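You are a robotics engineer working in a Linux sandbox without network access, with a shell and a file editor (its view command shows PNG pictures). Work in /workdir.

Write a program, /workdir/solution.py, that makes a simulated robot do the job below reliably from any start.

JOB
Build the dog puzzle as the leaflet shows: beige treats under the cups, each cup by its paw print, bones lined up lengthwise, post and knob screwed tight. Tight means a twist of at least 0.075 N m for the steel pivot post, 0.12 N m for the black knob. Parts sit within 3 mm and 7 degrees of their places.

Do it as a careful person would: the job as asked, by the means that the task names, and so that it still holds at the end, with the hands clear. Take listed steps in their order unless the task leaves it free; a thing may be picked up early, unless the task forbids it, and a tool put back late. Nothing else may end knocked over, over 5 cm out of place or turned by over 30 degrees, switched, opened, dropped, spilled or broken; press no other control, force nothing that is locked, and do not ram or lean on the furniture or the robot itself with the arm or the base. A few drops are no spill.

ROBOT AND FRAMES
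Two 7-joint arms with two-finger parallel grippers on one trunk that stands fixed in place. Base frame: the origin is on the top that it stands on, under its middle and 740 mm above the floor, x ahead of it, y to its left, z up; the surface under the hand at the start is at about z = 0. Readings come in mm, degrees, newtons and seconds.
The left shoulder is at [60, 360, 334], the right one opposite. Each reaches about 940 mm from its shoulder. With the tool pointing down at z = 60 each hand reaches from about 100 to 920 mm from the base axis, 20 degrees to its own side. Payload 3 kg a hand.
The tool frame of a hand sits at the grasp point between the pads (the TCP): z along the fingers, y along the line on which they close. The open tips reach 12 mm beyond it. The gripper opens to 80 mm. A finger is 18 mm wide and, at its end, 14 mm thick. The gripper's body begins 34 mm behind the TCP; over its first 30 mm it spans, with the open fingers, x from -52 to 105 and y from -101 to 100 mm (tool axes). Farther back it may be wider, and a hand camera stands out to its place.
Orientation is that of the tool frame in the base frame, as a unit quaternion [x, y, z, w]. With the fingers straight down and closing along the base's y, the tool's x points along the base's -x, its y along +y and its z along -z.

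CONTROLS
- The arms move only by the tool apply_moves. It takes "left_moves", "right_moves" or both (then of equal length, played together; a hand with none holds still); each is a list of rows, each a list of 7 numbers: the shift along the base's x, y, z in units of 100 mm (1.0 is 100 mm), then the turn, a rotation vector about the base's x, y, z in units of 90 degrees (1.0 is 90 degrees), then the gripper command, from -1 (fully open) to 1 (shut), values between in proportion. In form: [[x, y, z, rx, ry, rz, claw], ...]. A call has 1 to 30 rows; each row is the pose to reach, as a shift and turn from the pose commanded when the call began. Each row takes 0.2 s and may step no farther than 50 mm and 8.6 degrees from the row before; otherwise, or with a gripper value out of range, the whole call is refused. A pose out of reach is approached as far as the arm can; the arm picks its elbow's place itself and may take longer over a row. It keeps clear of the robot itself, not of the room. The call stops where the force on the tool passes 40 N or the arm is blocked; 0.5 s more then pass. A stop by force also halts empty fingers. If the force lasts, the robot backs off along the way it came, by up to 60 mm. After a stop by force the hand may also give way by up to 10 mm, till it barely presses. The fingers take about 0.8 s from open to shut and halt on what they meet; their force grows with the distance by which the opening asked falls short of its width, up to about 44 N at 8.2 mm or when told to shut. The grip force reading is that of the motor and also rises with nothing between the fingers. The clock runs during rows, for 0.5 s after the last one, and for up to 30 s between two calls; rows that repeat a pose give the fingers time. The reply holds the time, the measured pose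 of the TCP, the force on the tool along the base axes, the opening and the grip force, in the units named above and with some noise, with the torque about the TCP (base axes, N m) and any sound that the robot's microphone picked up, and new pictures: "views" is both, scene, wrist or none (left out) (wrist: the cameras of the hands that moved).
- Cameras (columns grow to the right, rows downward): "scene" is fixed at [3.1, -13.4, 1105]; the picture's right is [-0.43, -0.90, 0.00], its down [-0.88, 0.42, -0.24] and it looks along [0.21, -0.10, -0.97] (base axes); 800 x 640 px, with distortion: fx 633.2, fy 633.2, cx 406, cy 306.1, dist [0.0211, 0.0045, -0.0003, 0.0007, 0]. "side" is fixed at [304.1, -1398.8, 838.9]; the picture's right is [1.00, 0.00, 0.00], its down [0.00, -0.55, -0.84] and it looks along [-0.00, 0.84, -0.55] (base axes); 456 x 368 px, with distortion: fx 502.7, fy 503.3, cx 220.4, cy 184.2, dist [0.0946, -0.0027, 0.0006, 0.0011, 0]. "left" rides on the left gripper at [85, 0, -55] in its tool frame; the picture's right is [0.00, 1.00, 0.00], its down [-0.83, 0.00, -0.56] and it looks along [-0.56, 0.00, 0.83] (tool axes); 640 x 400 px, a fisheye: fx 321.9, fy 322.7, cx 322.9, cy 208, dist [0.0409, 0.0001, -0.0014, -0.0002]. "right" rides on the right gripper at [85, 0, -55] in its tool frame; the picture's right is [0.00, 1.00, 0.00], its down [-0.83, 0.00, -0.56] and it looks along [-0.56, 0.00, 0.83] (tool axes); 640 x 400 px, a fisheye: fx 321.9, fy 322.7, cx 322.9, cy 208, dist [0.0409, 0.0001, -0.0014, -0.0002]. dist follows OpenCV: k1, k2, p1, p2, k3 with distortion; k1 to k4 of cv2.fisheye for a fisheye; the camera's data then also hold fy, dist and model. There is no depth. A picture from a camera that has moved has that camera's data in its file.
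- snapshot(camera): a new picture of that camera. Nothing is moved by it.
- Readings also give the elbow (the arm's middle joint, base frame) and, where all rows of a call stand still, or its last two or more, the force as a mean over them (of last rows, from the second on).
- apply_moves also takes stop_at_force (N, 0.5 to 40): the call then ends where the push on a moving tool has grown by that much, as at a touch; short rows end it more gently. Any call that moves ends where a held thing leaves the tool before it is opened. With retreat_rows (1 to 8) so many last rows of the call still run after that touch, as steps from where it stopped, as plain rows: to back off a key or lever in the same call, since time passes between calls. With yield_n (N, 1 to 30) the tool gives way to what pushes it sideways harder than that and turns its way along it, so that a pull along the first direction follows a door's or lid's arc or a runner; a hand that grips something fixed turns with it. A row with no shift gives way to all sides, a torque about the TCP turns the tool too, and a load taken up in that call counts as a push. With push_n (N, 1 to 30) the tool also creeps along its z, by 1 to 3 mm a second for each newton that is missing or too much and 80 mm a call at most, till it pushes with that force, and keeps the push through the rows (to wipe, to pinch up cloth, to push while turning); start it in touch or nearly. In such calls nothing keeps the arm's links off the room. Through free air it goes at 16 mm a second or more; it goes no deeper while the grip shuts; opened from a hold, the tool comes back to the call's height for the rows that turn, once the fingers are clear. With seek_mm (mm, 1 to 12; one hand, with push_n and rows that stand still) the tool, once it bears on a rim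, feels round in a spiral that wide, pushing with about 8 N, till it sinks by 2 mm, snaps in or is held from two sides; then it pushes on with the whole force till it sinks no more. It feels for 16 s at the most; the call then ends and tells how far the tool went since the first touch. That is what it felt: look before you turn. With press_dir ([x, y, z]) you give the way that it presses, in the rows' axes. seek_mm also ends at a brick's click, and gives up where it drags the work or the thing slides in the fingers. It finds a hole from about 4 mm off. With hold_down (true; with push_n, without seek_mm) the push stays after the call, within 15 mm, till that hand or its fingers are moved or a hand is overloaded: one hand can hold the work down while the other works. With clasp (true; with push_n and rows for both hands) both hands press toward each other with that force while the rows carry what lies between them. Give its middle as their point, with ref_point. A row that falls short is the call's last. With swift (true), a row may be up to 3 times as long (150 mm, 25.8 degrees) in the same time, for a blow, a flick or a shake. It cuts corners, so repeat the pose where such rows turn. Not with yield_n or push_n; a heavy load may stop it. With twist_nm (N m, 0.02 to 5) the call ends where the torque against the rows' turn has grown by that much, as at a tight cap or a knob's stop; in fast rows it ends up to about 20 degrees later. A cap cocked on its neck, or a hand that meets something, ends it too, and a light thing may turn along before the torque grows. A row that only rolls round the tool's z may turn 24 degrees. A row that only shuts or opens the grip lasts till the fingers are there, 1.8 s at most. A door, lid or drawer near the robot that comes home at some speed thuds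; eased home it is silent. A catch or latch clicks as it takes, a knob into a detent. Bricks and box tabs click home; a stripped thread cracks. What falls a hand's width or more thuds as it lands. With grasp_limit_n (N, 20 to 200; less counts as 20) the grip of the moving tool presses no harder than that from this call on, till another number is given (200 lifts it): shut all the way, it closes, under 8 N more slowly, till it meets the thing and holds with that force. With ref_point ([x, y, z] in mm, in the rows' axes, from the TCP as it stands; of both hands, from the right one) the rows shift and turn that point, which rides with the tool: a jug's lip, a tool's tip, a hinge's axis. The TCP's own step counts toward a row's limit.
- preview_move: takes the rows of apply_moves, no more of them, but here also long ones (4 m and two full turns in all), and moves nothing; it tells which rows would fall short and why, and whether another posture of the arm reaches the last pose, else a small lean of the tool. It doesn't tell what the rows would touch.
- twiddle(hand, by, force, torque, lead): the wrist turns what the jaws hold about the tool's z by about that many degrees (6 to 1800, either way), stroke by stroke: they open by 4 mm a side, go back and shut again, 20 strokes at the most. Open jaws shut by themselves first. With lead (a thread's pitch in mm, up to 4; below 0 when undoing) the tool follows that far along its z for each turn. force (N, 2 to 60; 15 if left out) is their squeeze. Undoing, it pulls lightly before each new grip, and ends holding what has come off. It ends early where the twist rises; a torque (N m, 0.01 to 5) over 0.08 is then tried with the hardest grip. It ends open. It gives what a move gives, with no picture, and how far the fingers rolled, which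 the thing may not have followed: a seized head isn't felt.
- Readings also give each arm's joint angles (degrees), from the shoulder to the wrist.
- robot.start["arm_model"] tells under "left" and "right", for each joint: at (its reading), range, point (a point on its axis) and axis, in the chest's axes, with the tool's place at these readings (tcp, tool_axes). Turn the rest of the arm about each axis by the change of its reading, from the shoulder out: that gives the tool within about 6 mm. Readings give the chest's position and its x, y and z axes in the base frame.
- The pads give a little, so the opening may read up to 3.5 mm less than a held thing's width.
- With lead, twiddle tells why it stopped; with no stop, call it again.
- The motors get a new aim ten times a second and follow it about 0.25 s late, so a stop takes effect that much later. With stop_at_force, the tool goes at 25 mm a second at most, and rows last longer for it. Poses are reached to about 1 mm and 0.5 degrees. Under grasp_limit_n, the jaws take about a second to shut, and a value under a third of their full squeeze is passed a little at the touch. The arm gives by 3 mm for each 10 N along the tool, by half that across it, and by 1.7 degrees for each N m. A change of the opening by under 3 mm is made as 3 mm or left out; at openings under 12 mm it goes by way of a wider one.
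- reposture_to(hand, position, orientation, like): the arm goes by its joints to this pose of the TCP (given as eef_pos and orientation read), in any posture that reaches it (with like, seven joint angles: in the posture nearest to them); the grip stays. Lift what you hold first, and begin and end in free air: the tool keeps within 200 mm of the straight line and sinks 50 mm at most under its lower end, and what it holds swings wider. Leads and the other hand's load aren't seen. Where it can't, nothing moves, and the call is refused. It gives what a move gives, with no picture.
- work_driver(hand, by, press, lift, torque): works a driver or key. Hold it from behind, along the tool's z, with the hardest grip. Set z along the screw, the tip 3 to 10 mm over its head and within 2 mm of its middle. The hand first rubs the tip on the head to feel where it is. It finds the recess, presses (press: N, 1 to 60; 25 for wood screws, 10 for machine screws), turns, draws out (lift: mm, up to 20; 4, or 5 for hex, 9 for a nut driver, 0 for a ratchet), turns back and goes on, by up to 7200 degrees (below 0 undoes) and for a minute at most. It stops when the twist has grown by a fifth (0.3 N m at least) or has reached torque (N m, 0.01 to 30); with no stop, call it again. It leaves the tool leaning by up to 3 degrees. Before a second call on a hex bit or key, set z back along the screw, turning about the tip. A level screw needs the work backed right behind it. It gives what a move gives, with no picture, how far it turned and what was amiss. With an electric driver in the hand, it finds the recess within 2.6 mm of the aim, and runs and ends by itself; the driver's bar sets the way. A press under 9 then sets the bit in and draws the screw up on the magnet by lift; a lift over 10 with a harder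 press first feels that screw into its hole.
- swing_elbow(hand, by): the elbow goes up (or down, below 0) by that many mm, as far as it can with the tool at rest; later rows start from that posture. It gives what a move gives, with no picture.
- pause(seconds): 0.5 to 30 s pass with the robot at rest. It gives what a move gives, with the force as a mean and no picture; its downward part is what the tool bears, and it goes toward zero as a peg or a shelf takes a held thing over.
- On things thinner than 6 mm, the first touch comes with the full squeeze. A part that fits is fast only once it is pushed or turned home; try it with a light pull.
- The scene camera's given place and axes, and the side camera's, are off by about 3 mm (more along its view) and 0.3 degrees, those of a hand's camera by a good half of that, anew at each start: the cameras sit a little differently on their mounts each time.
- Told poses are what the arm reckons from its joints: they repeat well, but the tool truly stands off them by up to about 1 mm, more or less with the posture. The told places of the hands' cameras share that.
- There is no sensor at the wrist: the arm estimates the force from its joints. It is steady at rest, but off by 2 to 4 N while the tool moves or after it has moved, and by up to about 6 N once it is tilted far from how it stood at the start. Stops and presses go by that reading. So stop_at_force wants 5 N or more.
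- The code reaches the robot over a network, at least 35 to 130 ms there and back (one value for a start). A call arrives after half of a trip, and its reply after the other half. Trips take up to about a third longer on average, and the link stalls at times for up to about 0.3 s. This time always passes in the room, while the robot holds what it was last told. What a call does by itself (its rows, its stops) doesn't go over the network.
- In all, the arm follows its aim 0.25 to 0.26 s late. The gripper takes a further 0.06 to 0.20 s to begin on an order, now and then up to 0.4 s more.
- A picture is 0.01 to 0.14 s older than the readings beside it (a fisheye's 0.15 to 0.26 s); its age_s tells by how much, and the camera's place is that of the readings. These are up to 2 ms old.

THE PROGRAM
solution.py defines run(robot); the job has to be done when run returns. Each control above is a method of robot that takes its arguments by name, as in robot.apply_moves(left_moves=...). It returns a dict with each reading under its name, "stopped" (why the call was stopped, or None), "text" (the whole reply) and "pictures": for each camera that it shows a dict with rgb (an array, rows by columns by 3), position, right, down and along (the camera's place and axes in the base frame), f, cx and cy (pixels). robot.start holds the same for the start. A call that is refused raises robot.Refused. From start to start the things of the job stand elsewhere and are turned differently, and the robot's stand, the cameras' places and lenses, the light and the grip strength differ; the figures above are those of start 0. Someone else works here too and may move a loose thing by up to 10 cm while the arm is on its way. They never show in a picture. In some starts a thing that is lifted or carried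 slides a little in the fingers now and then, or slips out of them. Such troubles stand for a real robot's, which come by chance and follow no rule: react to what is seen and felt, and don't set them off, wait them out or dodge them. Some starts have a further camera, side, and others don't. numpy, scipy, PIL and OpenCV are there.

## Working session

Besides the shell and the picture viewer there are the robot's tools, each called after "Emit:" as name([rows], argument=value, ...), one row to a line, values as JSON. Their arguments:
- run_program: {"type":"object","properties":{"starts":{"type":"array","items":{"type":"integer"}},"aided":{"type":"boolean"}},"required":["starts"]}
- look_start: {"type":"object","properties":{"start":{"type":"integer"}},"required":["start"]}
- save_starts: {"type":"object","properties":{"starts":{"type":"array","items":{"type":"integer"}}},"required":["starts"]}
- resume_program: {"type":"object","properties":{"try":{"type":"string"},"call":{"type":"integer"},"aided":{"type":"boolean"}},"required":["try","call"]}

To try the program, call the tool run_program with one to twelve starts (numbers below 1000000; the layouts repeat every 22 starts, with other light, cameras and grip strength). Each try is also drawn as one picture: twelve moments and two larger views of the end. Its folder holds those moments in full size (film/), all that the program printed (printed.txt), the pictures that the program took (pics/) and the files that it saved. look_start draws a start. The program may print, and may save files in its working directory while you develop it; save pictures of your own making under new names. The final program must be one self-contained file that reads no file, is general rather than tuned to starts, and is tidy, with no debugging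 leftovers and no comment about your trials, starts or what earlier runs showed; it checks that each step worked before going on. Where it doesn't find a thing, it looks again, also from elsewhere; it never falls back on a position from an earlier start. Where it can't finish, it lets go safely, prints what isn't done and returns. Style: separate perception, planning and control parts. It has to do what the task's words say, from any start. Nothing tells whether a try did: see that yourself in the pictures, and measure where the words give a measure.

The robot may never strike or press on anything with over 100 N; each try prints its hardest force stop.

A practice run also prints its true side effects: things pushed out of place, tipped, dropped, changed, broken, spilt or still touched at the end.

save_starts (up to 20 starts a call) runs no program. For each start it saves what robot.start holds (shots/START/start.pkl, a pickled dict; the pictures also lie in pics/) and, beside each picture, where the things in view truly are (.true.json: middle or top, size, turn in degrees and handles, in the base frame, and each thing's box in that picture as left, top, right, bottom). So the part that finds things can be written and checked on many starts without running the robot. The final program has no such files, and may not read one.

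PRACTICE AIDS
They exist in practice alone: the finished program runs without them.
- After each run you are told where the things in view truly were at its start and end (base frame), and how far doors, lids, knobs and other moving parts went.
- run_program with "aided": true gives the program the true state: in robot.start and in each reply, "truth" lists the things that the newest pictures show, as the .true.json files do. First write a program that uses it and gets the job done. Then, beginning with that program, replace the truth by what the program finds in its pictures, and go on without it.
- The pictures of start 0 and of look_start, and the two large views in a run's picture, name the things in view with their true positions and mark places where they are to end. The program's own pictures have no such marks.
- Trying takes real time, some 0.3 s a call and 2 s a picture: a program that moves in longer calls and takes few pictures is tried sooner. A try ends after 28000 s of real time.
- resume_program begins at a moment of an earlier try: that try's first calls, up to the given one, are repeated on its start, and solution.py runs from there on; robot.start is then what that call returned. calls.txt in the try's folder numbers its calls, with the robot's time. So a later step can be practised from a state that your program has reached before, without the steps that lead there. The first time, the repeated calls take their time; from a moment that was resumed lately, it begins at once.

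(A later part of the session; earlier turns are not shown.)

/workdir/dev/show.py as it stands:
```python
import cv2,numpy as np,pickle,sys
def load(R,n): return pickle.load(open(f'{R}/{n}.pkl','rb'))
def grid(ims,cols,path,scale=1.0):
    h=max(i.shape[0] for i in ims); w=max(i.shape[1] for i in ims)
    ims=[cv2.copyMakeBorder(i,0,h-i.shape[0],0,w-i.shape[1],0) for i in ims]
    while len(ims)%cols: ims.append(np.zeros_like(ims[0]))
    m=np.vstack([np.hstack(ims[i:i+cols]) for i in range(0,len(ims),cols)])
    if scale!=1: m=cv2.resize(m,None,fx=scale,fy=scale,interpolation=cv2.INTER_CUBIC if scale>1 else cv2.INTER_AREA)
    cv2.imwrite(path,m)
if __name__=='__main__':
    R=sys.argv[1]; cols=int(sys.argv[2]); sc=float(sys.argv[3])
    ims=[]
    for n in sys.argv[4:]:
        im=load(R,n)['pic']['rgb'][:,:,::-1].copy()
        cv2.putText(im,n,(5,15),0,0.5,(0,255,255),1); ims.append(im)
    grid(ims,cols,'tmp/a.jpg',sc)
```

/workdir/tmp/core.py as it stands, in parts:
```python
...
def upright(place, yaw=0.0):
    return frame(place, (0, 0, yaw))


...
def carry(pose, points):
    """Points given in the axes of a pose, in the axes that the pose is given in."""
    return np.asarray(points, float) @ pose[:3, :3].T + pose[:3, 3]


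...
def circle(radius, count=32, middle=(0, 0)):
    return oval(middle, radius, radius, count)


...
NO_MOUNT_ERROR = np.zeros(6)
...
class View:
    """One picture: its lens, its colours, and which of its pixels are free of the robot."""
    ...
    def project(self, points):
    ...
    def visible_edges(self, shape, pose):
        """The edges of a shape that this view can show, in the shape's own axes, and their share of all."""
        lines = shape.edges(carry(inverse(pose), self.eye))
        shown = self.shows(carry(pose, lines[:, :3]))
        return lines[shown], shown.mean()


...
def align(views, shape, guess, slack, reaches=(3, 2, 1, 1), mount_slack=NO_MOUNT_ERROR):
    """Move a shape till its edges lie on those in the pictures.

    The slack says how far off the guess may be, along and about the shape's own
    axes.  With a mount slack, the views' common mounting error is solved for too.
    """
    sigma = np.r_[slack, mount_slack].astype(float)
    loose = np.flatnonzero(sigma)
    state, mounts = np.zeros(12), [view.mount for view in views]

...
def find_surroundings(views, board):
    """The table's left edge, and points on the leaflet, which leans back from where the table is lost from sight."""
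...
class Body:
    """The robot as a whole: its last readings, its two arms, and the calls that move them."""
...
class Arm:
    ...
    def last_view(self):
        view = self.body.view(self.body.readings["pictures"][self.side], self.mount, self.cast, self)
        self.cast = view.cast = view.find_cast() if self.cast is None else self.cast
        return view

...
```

```bash
cd /workdir && grep -v "pv:" runs/011_start10/log.txt | cut -c1-150 | grep -v "preview\|no way" | head -60; grep -c "preview" runs/011_start10/log.txt; grep "pv:" runs/011_start10/log.txt | sed -n '1p;2p;10p;30p' | cut -c1-260; grep "preview\|no way" runs/011_start10/log.txt | head -20; tail -1 runs/011_start10/log.txt
```

```text
#8 t25 calib left [-0.8 -0.6 -3.7 0.1 -0.1 -0.0] 0.96 [305.0 -11.0 -0.0] -89.99
#13 t42 calib right [-0.8 -0.4 1.3 -0.1 -0.0 0.0] 0.99 [304.7 -10.5 0.0] -90.06
#14 t42 plan beige treat [200.7 203.5 0.0] right 0.15 -120.00 0.00 -135.00 direct
#15 t56 seen [200.4 205.1 0.0] 0.90 1.62
#17 t59 bottom [200.4 205.1 0.1] 0.85 0.81 1.00 [-0.1 -0.2 16.5]
#18 t61 grip 21.90 16.80
#21 t65 held [0.6 -0.0 -1.1] [-0.0 1.3 -0.0] 0.44 0.55 21.50
#21 t65 base board [-0.1 0.1 -0.1] 0.06 0.97 0.91
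#23 t68 lower False 0.45 [0.8 0.5 0.5] [0.8 0.3 -0.6]
#26 t71 rest beige treat [0.6 -0.2 5.4] 0.00 0.70 1.00
#27 t71 plan beige treat [325.0 242.5 0.0] right 0.55 -105.00 0.00 -120.00 direct
#28 t74 seen [324.5 242.2 0.0] 0.87 0.64
#30 t77 bottom [324.3 242.0 -0.4] 0.88 0.90 1.00 [0.1 -0.2 16.7]
#31 t79 grip 22.40 16.10
#34 t83 held [0.8 -0.0 -1.1] [-0.0 1.1 -0.0] 0.43 0.59 22.40
#34 t83 base board [0.4 0.3 0.2] -0.01 0.92 0.62
#36 t86 lower False 0.42 [0.6 0.2 0.4] [-1.5 1.8 0.6]
#39 t90 rest beige treat [1.6 1.6 7.7] 0.00 0.72 1.00
#40 t90 plan beige treat [215.4 318.2 0.0] right 7.30 135.00 16.00 -135.00 direct
#41 t95 seen [214.3 321.8 0.0] 0.80 3.77
#43 t99 bottom [214.3 321.6 0.3] 0.76 0.66 1.00 [4.6 0.2 17.1]
#44 t101 grip 21.70 16.60
#47 t108 held [0.0 0.0 1.1] [-0.0 -0.1 -0.0] 0.64 0.15 21.70
#47 t108 base board [-0.4 -0.9 -0.3] -0.03 0.99 0.32
#49 t111 lower False 0.63 [0.2 0.5 0.6] [-1.9 2.6 -0.5]
#52 t115 rest beige treat [0.1 0.3 -0.4] -0.00 0.33 1.00
#55 t122 plan beige treat [301.7 361.3 0.0] right 2.32 105.00 0.00 60.00 direct
#56 t127 seen [301.5 361.2 0.0] 0.83 0.21
#58 t131 bottom [301.3 361.2 -0.0] 0.86 0.86 1.00 [-0.5 -0.0 15.9]
#59 t132 grip 22.20 15.80
#62 t138 held [0.5 0.3 -0.9] [-0.0 0.7 -0.0] 0.59 0.59 22.20
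#62 t138 base board [0.1 0.9 -0.1] 0.09 0.97 0.75
#64 t141 lower False 0.01 [0.6 0.6 0.0] [1.2 1.5 -1.6]
#67 t145 rest beige treat [0.8 -0.0 5.0] 0.00 0.68 1.00
#68 t145 plan red cup [331.2 442.9 0.0] right 6.69 90.00 23.00 120.00 direct
#69 t149 seen [331.4 444.2 0.0] 0.57 1.22
#71 t153 bottom [331.4 444.4 -0.2] 0.79 0.76 1.00 [17.7 0.2 43.6]
#72 t154 grip 21.10 29.90
#75 t159 held [0.7 0.5 -0.0] [-0.1 0.2 -0.0] 0.68 0.44 21.10
#75 t159 base board [-0.6 0.2 -0.3] -0.16 0.99 0.30
#77 t163 lower True -0.51 [-0.3 0.2 -0.5] [1.0 2.0 -0.2]
#80 t166 rest red cup [-0.4 -0.2 -0.6] 0.00 0.82 1.00
#293 t173 CRASH Traceback (most recent call last):
  File "solution.py", line 1534, in run
    try: _run(_Rec(robot))
         ~~~~^^^^^^^^^^^^^
  File "solution.py", line 1497, in run
    Builder(robot).build()
    ~~~~~~~~~~~~~~~~~~~~^^
  File "solution.py", line 1484, in build
    self.fit(Seat(cup, board, well, BOARD_TOP, 23, 23))
    ~~~~~~~~^^^^^^^^^^^^^^^^^^^^^^^^^^^^^^^^^^^^^^^^^^^
  File "solution.py", line 1442, in fit
    transfer, station, part, view = self.approach(kind, target)
                                    ~~~~~~~~~~~~~^^^^^^^^^^^^^^
  File "solution.py", line 1304, in approach
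    transfer, station = self.plan(part, target)
                        ~~~~~~~~~^^^^^^^^^^^^^^
  File "solution.py", line 1288, in plan
    raise Setback(f"no arm can take the {part.kind.name} where it lies")
211
#83 t173    pv: right hand would fall short: row 1, 2, 3, 4, 5 (row 1: the arm would meet the other arm; short by 49.0 mm and 4.0 degrees; another posture of the arm reaches the last pose)
#84 t173    pv: right hand would fall short: row 1, 2, 3, 4, 5 (row 1: the arm would meet the other arm; short by 45.0 mm and 2.0 degrees; another posture of the arm reaches the last pose)
#92 t173    pv: right hand would fall short: row 1, 2, 3, 4, 5 (row 1: the arm would meet the other arm; short by 45.0 mm and 2.0 degrees; another posture of the arm reaches the last pose)
#112 t173    pv: right hand would fall short: row 1, 2, 3, 4, 5, 6 (row 1: the arm would meet the other arm; short by 99.0 mm and 8.0 degrees; another posture of the arm reaches the last pose)
#83 t173 preview right 120.00 0.00 90.00 0 4
#84 t173 preview right 105.00 0.00 75.00 0 4
#85 t173 preview right 90.00 0.00 60.00 0 4
#86 t173 preview right 135.00 0.00 105.00 1 5
#87 t173 preview right 75.00 0.00 45.00 0 4
#88 t173 preview right 60.00 0.00 30.00 0 4
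#89 t173 preview right 150.00 0.00 120.00 1 5
#90 t173 preview right -120.00 0.00 -150.00 3 7
#91 t173 preview right 120.00 0.00 75.00 0 4
#92 t173 preview right 105.00 0.00 60.00 0 4
#93 t173 preview right 90.00 0.00 45.00 0 4
#94 t173 preview right 135.00 0.00 90.00 1 5
#95 t173 preview right 75.00 0.00 30.00 0 4
#96 t173 preview right 60.00 0.00 15.00 0 4
#97 t173 preview right 150.00 0.00 105.00 1 5
#98 t173 preview right -120.00 0.00 -165.00 3 7
#99 t173 preview right 120.00 0.00 75.00 0 4
#100 t173 preview right 105.00 0.00 60.00 0 4
#101 t173 preview right 90.00 0.00 45.00 0 4
#102 t173 preview right 135.00 0.00 90.00 1 5
#293 t173 END real 272.36 cpu 50.93
```

View /workdir/runs/011_start10/film.png

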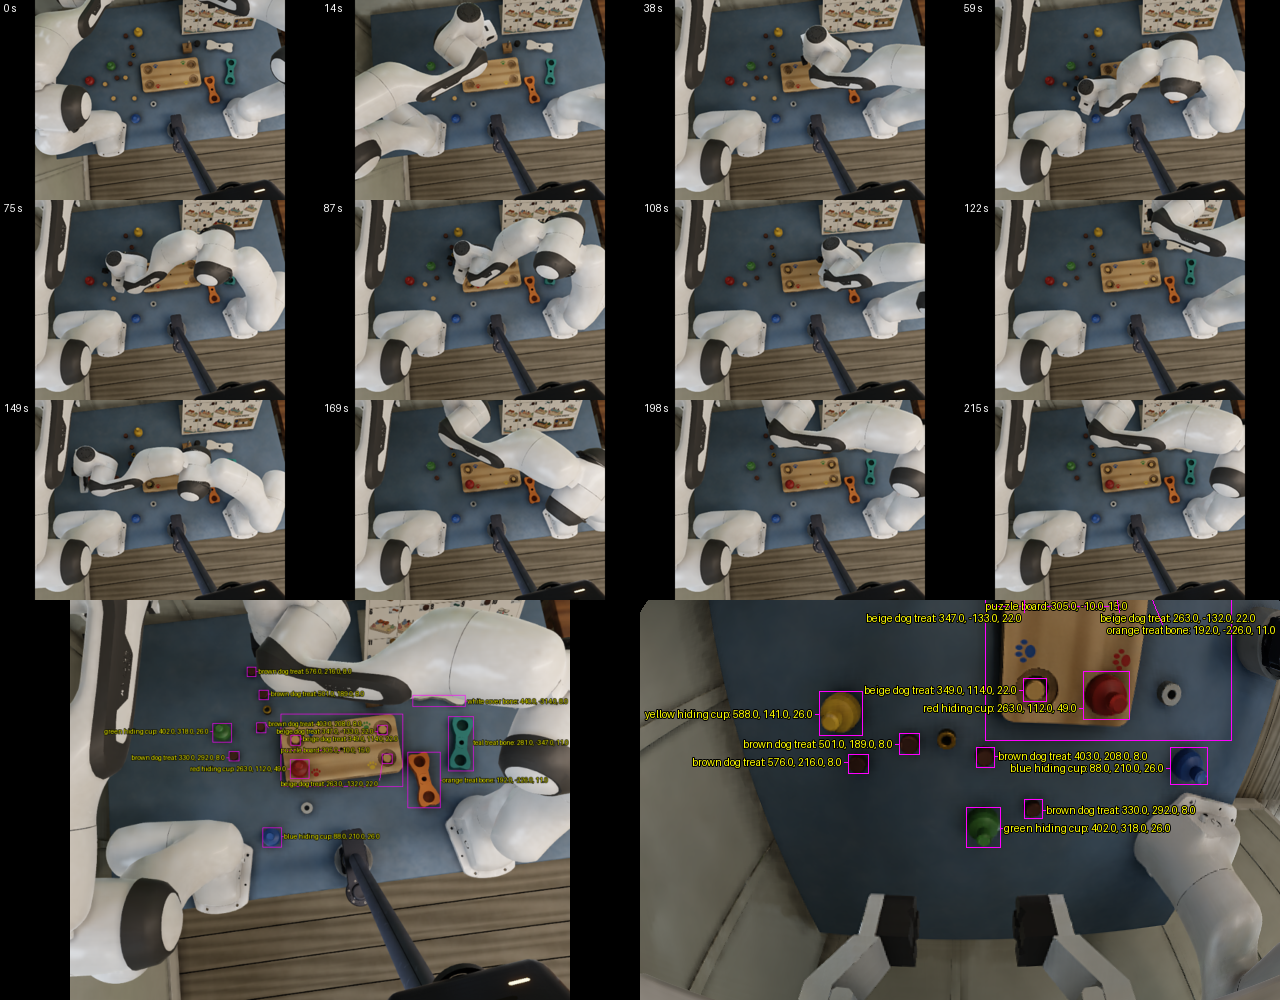

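```bash
cd /workdir && cat > dev/replay.py <<'E'
"""Offline access to a try: rec(R)[n] = (name, kwargs, reply) of call n; view(R,n,side) builds a View."""
import sys,glob,pickle,os,re; sys.path.insert(0,'/workdir/dev'); sys.path.insert(0,'/workdir')
import numpy as np, cv2
src=open('/workdir/tmp/core.py').read()
def note(*a): print(*[np.round(v,2) if isinstance(v,(np.ndarray,float)) else v for v in a])
exec(src)
from show import grid
np.set_printoptions(precision=2,suppress=True,linewidth=190)
class Try:
    def __init__(s,R):
        s.R=glob.glob(f'/workdir/runs/{R}*')[0]; s.rec=pickle.load(open(s.R+'/rec.pkl','rb')); s.log=open(s.R+'/log.txt').read().split('\n')
        s.files={}; cnt={}
        fs={c:sorted(glob.glob(f'{s.R}/pics/*_{c}.png'),key=lambda f:int(os.path.basename(f).split('_')[0])) for c in('left','right','scene','side')}
        for n,(name,kw,rep) in enumerate(s.rec):
            if isinstance(rep,dict):
                for c in rep.get('pictures',{}):
                    k=cnt.get(c,0); cnt[c]=k+1
                    if k<len(fs[c]): s.files[n,c]=fs[c][k]
        s.mount={}; s.cast={}
        for l in s.log:
            m=re.search(r'calib (\w+) \[([^\]]*)\]',l)
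            if m: s.mount[m[1]]=np.array(m[2].split(),float)
    def reply(s,n):
        rep=dict(s.rec[n][2]); rep['pictures']={c:dict(p,rgb=cv2.imread(s.files[n,c])[:,:,::-1].copy()) for c,p in rep.get('pictures',{}).items()}
        return rep
    def robot(s):
        class Rb: start=s.rec[0][2]; Refused=KeyError
        return Rb
    def body(s,n):
        b=Body(s.robot()); b.readings=s.reply(n)
        for a in b.arms: a.aim=a.pose; a.mount=s.mount.get(a.side,NO_MOUNT_ERROR)
        return b
    def arm(s,n,side=None):
        b=s.body(n); side=side or [c for c in b.readings['pictures'] if c in('left','right')][0]
        a=b.arms[side=='right']
        if side not in s.cast:
            k=min(k for k,c in s.files if c==side and k>0); a0=s.body(k).arms[side=='right']; s.cast[side]=a0.last_view().cast
        a.cast=s.cast[side]; return a
    def view(s,n,side=None):
        a=s.arm(n,side); v=a.last_view(); v.rgb=a.body.readings['pictures'][a.side]['rgb']; return v
    def truth(s,n,name=''):
        return [t for t in s.rec[n][2].get('truth',[]) if name in t['name']]
    def calls(s,pat): return [int(l.split()[0][1:]) for l in s.log if re.search(pat,l) and l.startswith('#')]
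def crop(v,pts,size=400,m=12,marks=None,mask=False):
    uv=v.project(pts); uv=np.clip(uv,0,(639,399))
    lo=np.maximum(uv.min(0).astype(int)-m,0); hi=uv.max(0).astype(int)+m
    S=size/max(hi-lo); rgb=v.rgb.astype(np.float32)
    if mask: rgb=rgb*(0.6+0.4*v.free[...,None])
    im=cv2.resize(rgb[lo[1]:hi[1],lo[0]:hi[0],::-1],None,fx=S,fy=S,interpolation=cv2.INTER_CUBIC)
    im=np.clip(im*min(3,235/np.percentile(im,99.5)),0,255).astype(np.uint8)
    for k,mk in enumerate(marks or []):
        for p in (v.project(mk)-lo+.5)*S-.5: cv2.circle(im,(int(round(p[0])),int(round(p[1]))),1,[(255,0,255),(0,255,0),(255,255,0)][k],-1)
    return im
def edges_of(v,shape,pose): return carry(pose,v.visible_edges(shape,pose)[0][:,:3])
def full(v,mask=True): return (v.rgb[:,:,::-1]*((0.55+0.45*v.free[...,None]) if mask else 1)).astype(np.uint8)
E
cat > tmp/r2.py <<'E'
from replay import *
T=Try('011_start10'); print(len(T.files),sorted(T.files)[:12])
ims=[full(T.view(n,s)) for n,s in((2,'left'),(2,'right'),(3,'left'),(3,'right'))]+[full(T.view(n)) for n in (17,21,26,47,75)]
grid(ims,3,'tmp/a.jpg',.85)
vs=[T.view(n,s) for n in(2,3) for s in('left','right')]
le,leaf=find_surroundings(vs,upright((305,-10,0),-90)); print(le,leaf[leaf[:,2]==0][:,:2].astype(int).tolist())
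for n in (23,24,25,26,36,37,38,39,64,65,67): print(n,T.rec[n][2]['right_eef_pos'],T.rec[n][2]['right_gripper_width'],[t['centre'] for t in T.truth(n,'beige') if t['centre'][2]>10])
E
PYTHONPATH=dev python3 tmp/r2.py
```

```text
Traceback (most recent call last):
  File "/workdir/tmp/r2.py", line 1, in <module>
    from replay import *
  File "/workdir/dev/replay.py", line 3, in <module>
    import numpy as np, cv2
ModuleNotFoundError: No module named 'cv2'
```

View /workdir/tmp/a.jpg

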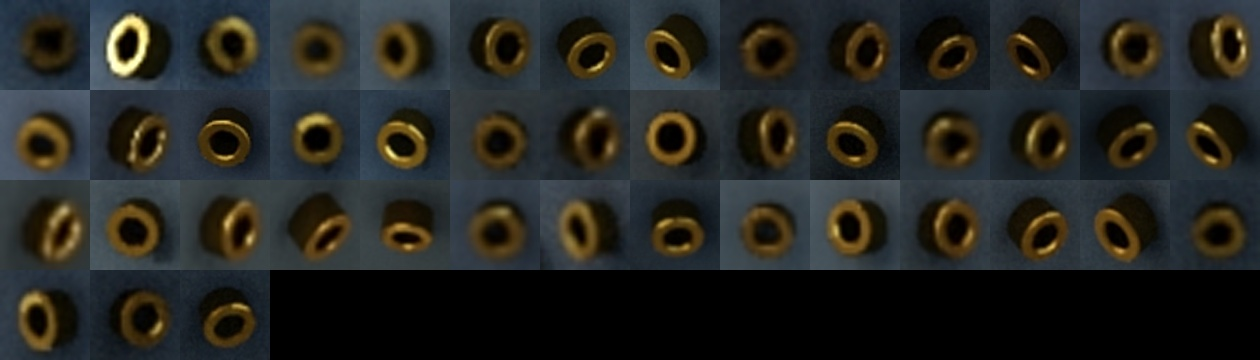

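```bash
cd /workdir && cat mk.sh && wc -l src/*.py dev/*.py && cat src/a_parts.py
```

```text
#!/bin/sh
cd /workdir && cat src/a_parts.py src/b_see.py src/c_kin.py src/d_plan.py src/e_control.py src/f_job.py > tmp/core.py && cat tmp/core.py dev/harness.py > solution.py && python3 -c "import solution" && wc -l tmp/core.py
   282 src/a_parts.py
   372 src/b_see.py
   145 src/c_kin.py
   160 src/d_plan.py
   176 src/e_control.py
   362 src/f_job.py
    39 dev/base.py
    38 dev/cam.py
    12 dev/e1.py
    28 dev/e2.py
    34 dev/e3.py
    21 dev/e4.py
    15 dev/e5.py
    35 dev/e6.py
    18 dev/e7.py
    36 dev/e8.py
    41 dev/harness.py
    75 dev/meas.py
    55 dev/replay.py
    16 dev/show.py
    38 dev/t_see.py
  1998 total
"""Build the dog puzzle of the leaflet with a two-armed robot.

The file has five parts: geometry and the catalogue of parts, perception,
planning, control, and the job itself.  Lengths are in mm, angles in degrees,
and a pose is a 4 x 4 matrix in the robot's base frame.
"""
import copy
import itertools
import re
from dataclasses import dataclass

import cv2
import numpy as np
from scipy.spatial.transform import Rotation

# =============================================================================
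# Geometry and the catalogue of parts
# =============================================================================

UP = np.array([0.0, 0.0, 1.0])


def frame(place=(0, 0, 0), turn=(0, 0, 0)):
    """The pose with this origin and this rotation vector."""
    pose = np.eye(4)
    pose[:3, :3] = Rotation.from_rotvec(np.asarray(turn, float), degrees=True).as_matrix()
    pose[:3, 3] = place
    return pose


def upright(place, yaw=0.0):
    return frame(place, (0, 0, yaw))


def shifted(pose, by):
    """The pose moved along the base's axes."""
    return frame(by) @ pose


def carry(pose, points):
    """Points given in the axes of a pose, in the axes that the pose is given in."""
    return np.asarray(points, float) @ pose[:3, :3].T + pose[:3, 3]


def raised(pose, by):
    return shifted(pose, by * UP)


def inverse(pose):
    return np.linalg.inv(pose)


def origin(pose):
    return pose[..., :3, 3]


def yaw_of(pose):
    return np.degrees(np.arctan2(pose[1, 0], pose[0, 0]))


def tilt_of(pose):
    return np.degrees(np.arccos(np.clip(pose[2, 2], -1, 1)))


def motion(pose, other):
    """The shift and the rotation vector, in the base's axes, that lead from one pose to the other."""
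    return origin(other) - origin(pose), Rotation.from_matrix(other[:3, :3] @ pose[:3, :3].T).as_rotvec(degrees=True)


def between(pose, other, share):
    shift, turn = motion(pose, other)
    return frame(origin(pose) + share * shift, share * turn) @ frame(-origin(pose)) @ pose


def stepped(start, poses, step, turn):
    """The way from the start through the poses, in steps of at most this many mm and degrees."""
    way = []
    for pose in poses:
        shift, twist = motion(start, pose)
        count = int(np.ceil(max(length(shift) / step, length(twist) / turn, 0.1)))
        way += [between(start, pose, (k + 1) / count) for k in range(count)]
        start = pose
    return way


def wrapped(angle, period=360.0):
    return (angle + period / 2) % period - period / 2


def length(vectors):
    return np.linalg.norm(vectors, axis=-1)


def unit(vectors):
    return vectors / (length(vectors)[..., None] + 1e-12)


def apart(pose, other):
    """The level distance between two poses."""
    return length(origin(pose)[..., :2] - origin(other)[..., :2])


def lattice(*axes):
    """All combinations of the values on these axes, one to a row."""
    return np.stack(np.meshgrid(*axes, indexing="ij"), -1).reshape(-1, len(axes)).astype(float)


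def oval(middle, half_x, half_y, count):
    angle = np.linspace(0, 2 * np.pi, count, endpoint=False)
    return np.add(middle, np.stack([half_x * np.cos(angle), half_y * np.sin(angle)], 1))


def circle(radius, count=32, middle=(0, 0)):
    return oval(middle, radius, radius, count)


def mirrored(quarter, spacing):
    """The closed outline of which this is the quarter from +x round to +y, evenly sampled."""
    half = np.vstack([quarter, np.multiply(quarter, (-1, 1))[::-1]])
    loop = np.vstack([half, -half, half[:1]])
    run = np.r_[0, np.cumsum(length(np.diff(loop, axis=0)))]
    at = np.linspace(0, run[-1], int(run[-1] / spacing), endpoint=False)
    return np.stack([np.interp(at, run, loop[:, 0]), np.interp(at, run, loop[:, 1])], 1)


def lifted(loop, z):
    return np.c_[loop, np.full(len(loop), float(z))]


def traced(loop, z):
    """The points of a level loop, with its direction at each of them."""
    return np.c_[lifted(loop, z), lifted(unit(np.roll(loop, -1, 0) - np.roll(loop, 1, 0)), 0)]


class Shape:
    """A solid that stands on its origin.  It knows its outline from above and its visible edges."""

    def __init__(self, outline, height, holes, period):
        self.outline, self.height, self.period = outline, height, period
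        self.radius = length(outline).max()
        step = max(3.0, self.radius / 9)
        axis = np.arange(-np.ceil(self.radius / step), np.ceil(self.radius / step) + 1) * step
        cells = lattice(axis, axis)
        depth = self.depth(cells)
        for middle, radius in holes:
            depth = np.minimum(depth, length(cells - middle) - radius)
        outward = traced(outline, 0)[:, [4, 3]] * (1, -1)
        self.face = cells[depth > 1]
        self.halo = np.vstack([outline + gap * outward for gap in (4, 7)])[::1 + len(outline) // 50]

    def depth(self, points):
        """How far inside the outline these points lie; below 0 outside."""
        loop = self.outline.astype(np.float32)
        return np.array([cv2.pointPolygonTest(loop, (float(x), float(y)), True) for x, y in points[:, :2]])


class Turned(Shape):
    """A solid of revolution: (radius, z) from its foot up, and the bore in its top."""

    def __init__(self, profile, bore=0.0):
        self.profile = np.array(profile, float)
        radii, heights = self.profile.T
        super().__init__(circle(radii.max()), heights[-1], [((0, 0), bore)] if bore else [], 0)
        self.bore, self.level = bore, heights[radii == radii.max()].mean()
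        self.rims = np.vstack([traced(circle(r, 40), z) for r, z in self.profile]
                              + ([traced(circle(bore, 24), self.height)] if bore else []))
        levels = np.union1d(heights, np.arange(0, self.height, 8.0))
        self.skin = np.vstack([lifted(circle(self.radius_at(z), 16), z) for z in levels])

    def radius_at(self, z):
        return np.interp(z, self.profile[:, 1], self.profile[:, 0], left=0, right=0)

    def edges(self, eye):
        """Points and directions of the rims and flanks that show from this place."""
        lines = [self.rims]
        bearing, distance = np.arctan2(eye[1], eye[0]), length(eye[:2]) + 1e-6
        for (r0, z0), (r1, z1) in zip(self.profile[:-1], self.profile[1:]):
            graze = (r0 + (r1 - r0) / (z1 - z0) * (eye[2] - z0)) / distance
            if abs(graze) < 1:
                count = max(2, int((z1 - z0) / 3))
                share = (np.arange(count)[:, None] + 0.5) / count
                for angle in (bearing - np.arccos(graze), bearing + np.arccos(graze)):
                    low, high = (np.array([r * np.cos(angle), r * np.sin(angle), z]) for r, z in ((r0, z0), (r1, z1)))
                    lines.append(np.c_[low + share * (high - low), np.tile(unit(high - low), (count, 1))])
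        lines = np.vstack(lines)
        sight = lines[:, None, :3] + unit(eye - lines[:, :3])[:, None] * np.arange(0.5, 50, 0.8)[:, None]
        return lines[~(length(sight[..., :2]) < self.radius_at(sight[..., 2]) - 0.15).any(1)]


class Slab(Shape):
    """A flat part: a quarter of its outline, its thickness, and the holes and prints on its top."""

    def __init__(self, quarter, height, holes=(), prints=(), period=180):
        super().__init__(mirrored(quarter, max(3.0, np.max(quarter) / 24)), height, holes, period)
        self.level = height
        self.foot = traced(self.outline, 0)
        loops = [self.outline, *(circle(radius, 32, middle) for middle, radius in holes), *prints]
        self.top = np.vstack([traced(loop, height) for loop in loops])
        self.skin = np.vstack([lifted(self.outline[::2], z) for z in (0, height / 2)]
                              + [lifted(self.outline, height), lifted(self.face, height)])

    def edges(self, eye):
        outward = self.foot[:, [4, 3]] * (1, -1)
        facing = (unit(eye - self.foot[:, :3])[:, :2] * outward).sum(1) > 0.2
        return np.vstack([self.top, self.foot[facing][::3]])


@dataclass(frozen=True)
class Tint:
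    """The ranges of a surface's hue, saturation and brightness; the last is counted from the table's."""
    hue: tuple
    saturation: tuple
    light: tuple = (-3, 3)


@dataclass(frozen=True, eq=False)
class Kind:
    """A sort of part: its looks, how many there are, and how it is held."""
    name: str
    shape: Shape
    tint: Tint
    count: int = 1
    grip_width: float = 0.0     # between the pads
    tip_height: float = 0.0     # of the finger tips over the part's foot
    grip_force: float = 200.0


BOARD_TOP = 30.0
WELLS = lattice((-122, 122), (-42, 42))
PAWS = lattice((-78, 78), (-58, 58))
PAW_PAD = np.array([0, -5.2])
PAW_TOES = ((-10.2, 2.2), (-3.8, 7.5), (3.8, 7.5), (10.2, 2.2))
PAW_PRINTS = ([oval(paw + PAW_PAD, 6.9, 5.7, 16) for paw in PAWS]
              + [oval(paw + toe, 2.6, 3.6, 8) for paw in PAWS for toe in PAW_TOES])
POCKETS = np.array([(-51.0, 0.0), (51.0, 0.0)])

BOARD_QUARTER = [(162, 0), *(circle(14, 24, (148, 68))[:7]), (0, 82)]
BOARD_HOLES = [((0, 0), 4.0), *((well, 25.5) for well in WELLS)]
BONE_QUARTER = [(72.5, 0), (75, 12), (75.5, 19), (74, 23), (70, 26), (62, 28.5), (52, 29), (20, 17), (0, 17)]
BONE_BORE = ((0, 0), 6.5)

BARE_BOARD = Slab(BOARD_QUARTER, BOARD_TOP, BOARD_HOLES)
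PRINTED_BOARD = Slab(BOARD_QUARTER, BOARD_TOP, BOARD_HOLES, PAW_PRINTS)
TREAT = Turned([(12.5, 0), (12.5, 12), (10.6, 14.8)])
CUP = Turned([(25, 0), (25, 15.8), (22, 24.2), (11, 31.7), (11, 48), (8, 51.3)])
TREAT_BONE = Slab(BONE_QUARTER, 20, [BONE_BORE, *((pocket, 16.0) for pocket in POCKETS)])

WOOD = Tint((57, 77), (0.15, 0.7), (-0.7, 1.5))
BOARD = Kind("board", BARE_BOARD, WOOD)
BLOCK = Kind("post's block", Slab([(25, 0), (25, 25), (0, 25)], 30, period=90), WOOD)
POST = Kind("post", Turned([(4, 0), (4, 11.8), (6, 12), (6, 101.8), (4, 102), (4, 113.4)]), WOOD, 1, 12, 72)
BEIGE = Kind("beige treat", TREAT, Tint((62, 81), (0.25, 0.8), (-0.45, 1.5)), 4, 25, 4, 20)
BROWN = Kind("brown treat", TREAT, Tint((34, 57), (0.25, 0.72), (-1.7, -0.1)), 4, 25, 4, 20)
CUPS = (Kind("red cup", CUP, Tint((23, 41), (0.64, 2.5)), 1, 22, 33),
        Kind("yellow cup", CUP, Tint((73, 90), (0.64, 2.5)), 1, 22, 33),
        Kind("green cup", CUP, Tint((120, 160), (0.28, 1.5)), 1, 22, 33),
        Kind("blue cup", CUP, Tint((232, 256), (0.5, 2.0)), 1, 22, 33))
SPACER = Kind("spacer", Turned([(16, 0), (16, 14)], 6.3), Tint((0, 360), (0, 0.13), (-0.4, 1.5)), 1, 32, 3)
COLLAR = Kind("collar", Turned([(12, 0), (12, 14)], 6.3), Tint((62, 92), (0.33, 1.6), (-2.2, 2)), 1, 24, 3)
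KNOB = Kind("knob", Turned([(16.6, 0), (16.6, 21.3), (11.7, 29)]), Tint((0, 360), (0, 0.19), (-2.5, -0.25)), 1, 33, 4)
ORANGE = Kind("orange bone", TREAT_BONE, Tint((50, 68), (0.42, 1.3), (-0.5, 1.5)), 1, 34, 5)
TEAL = Kind("teal bone", TREAT_BONE, Tint((195, 220), (0.2, 1.3), (-0.7, 1.5)), 1, 34, 5)
WHITE = Kind("white bone", Slab(BONE_QUARTER, 14, [BONE_BORE]), Tint((0, 360), (0, 0.16), (0.3, 2.0)), 1, 34, 3)
LOOSE_KINDS = (ORANGE, TEAL, WHITE, BLOCK, *CUPS, BEIGE, BROWN, SPACER, COLLAR, KNOB)

POST_IN_BLOCK = 6.2     # the height of its lower end
POST_TOP = 131.5        # when it is screwed in
THREAD_PITCH = 1.25


@dataclass(eq=False)
class Part:
    """One part, where it was last seen, and how convincingly."""
    kind: Kind
    pose: np.ndarray
    score: float = 1.0

    @property
    def skin(self):
        return carry(self.pose, self.kind.shape.skin)
```

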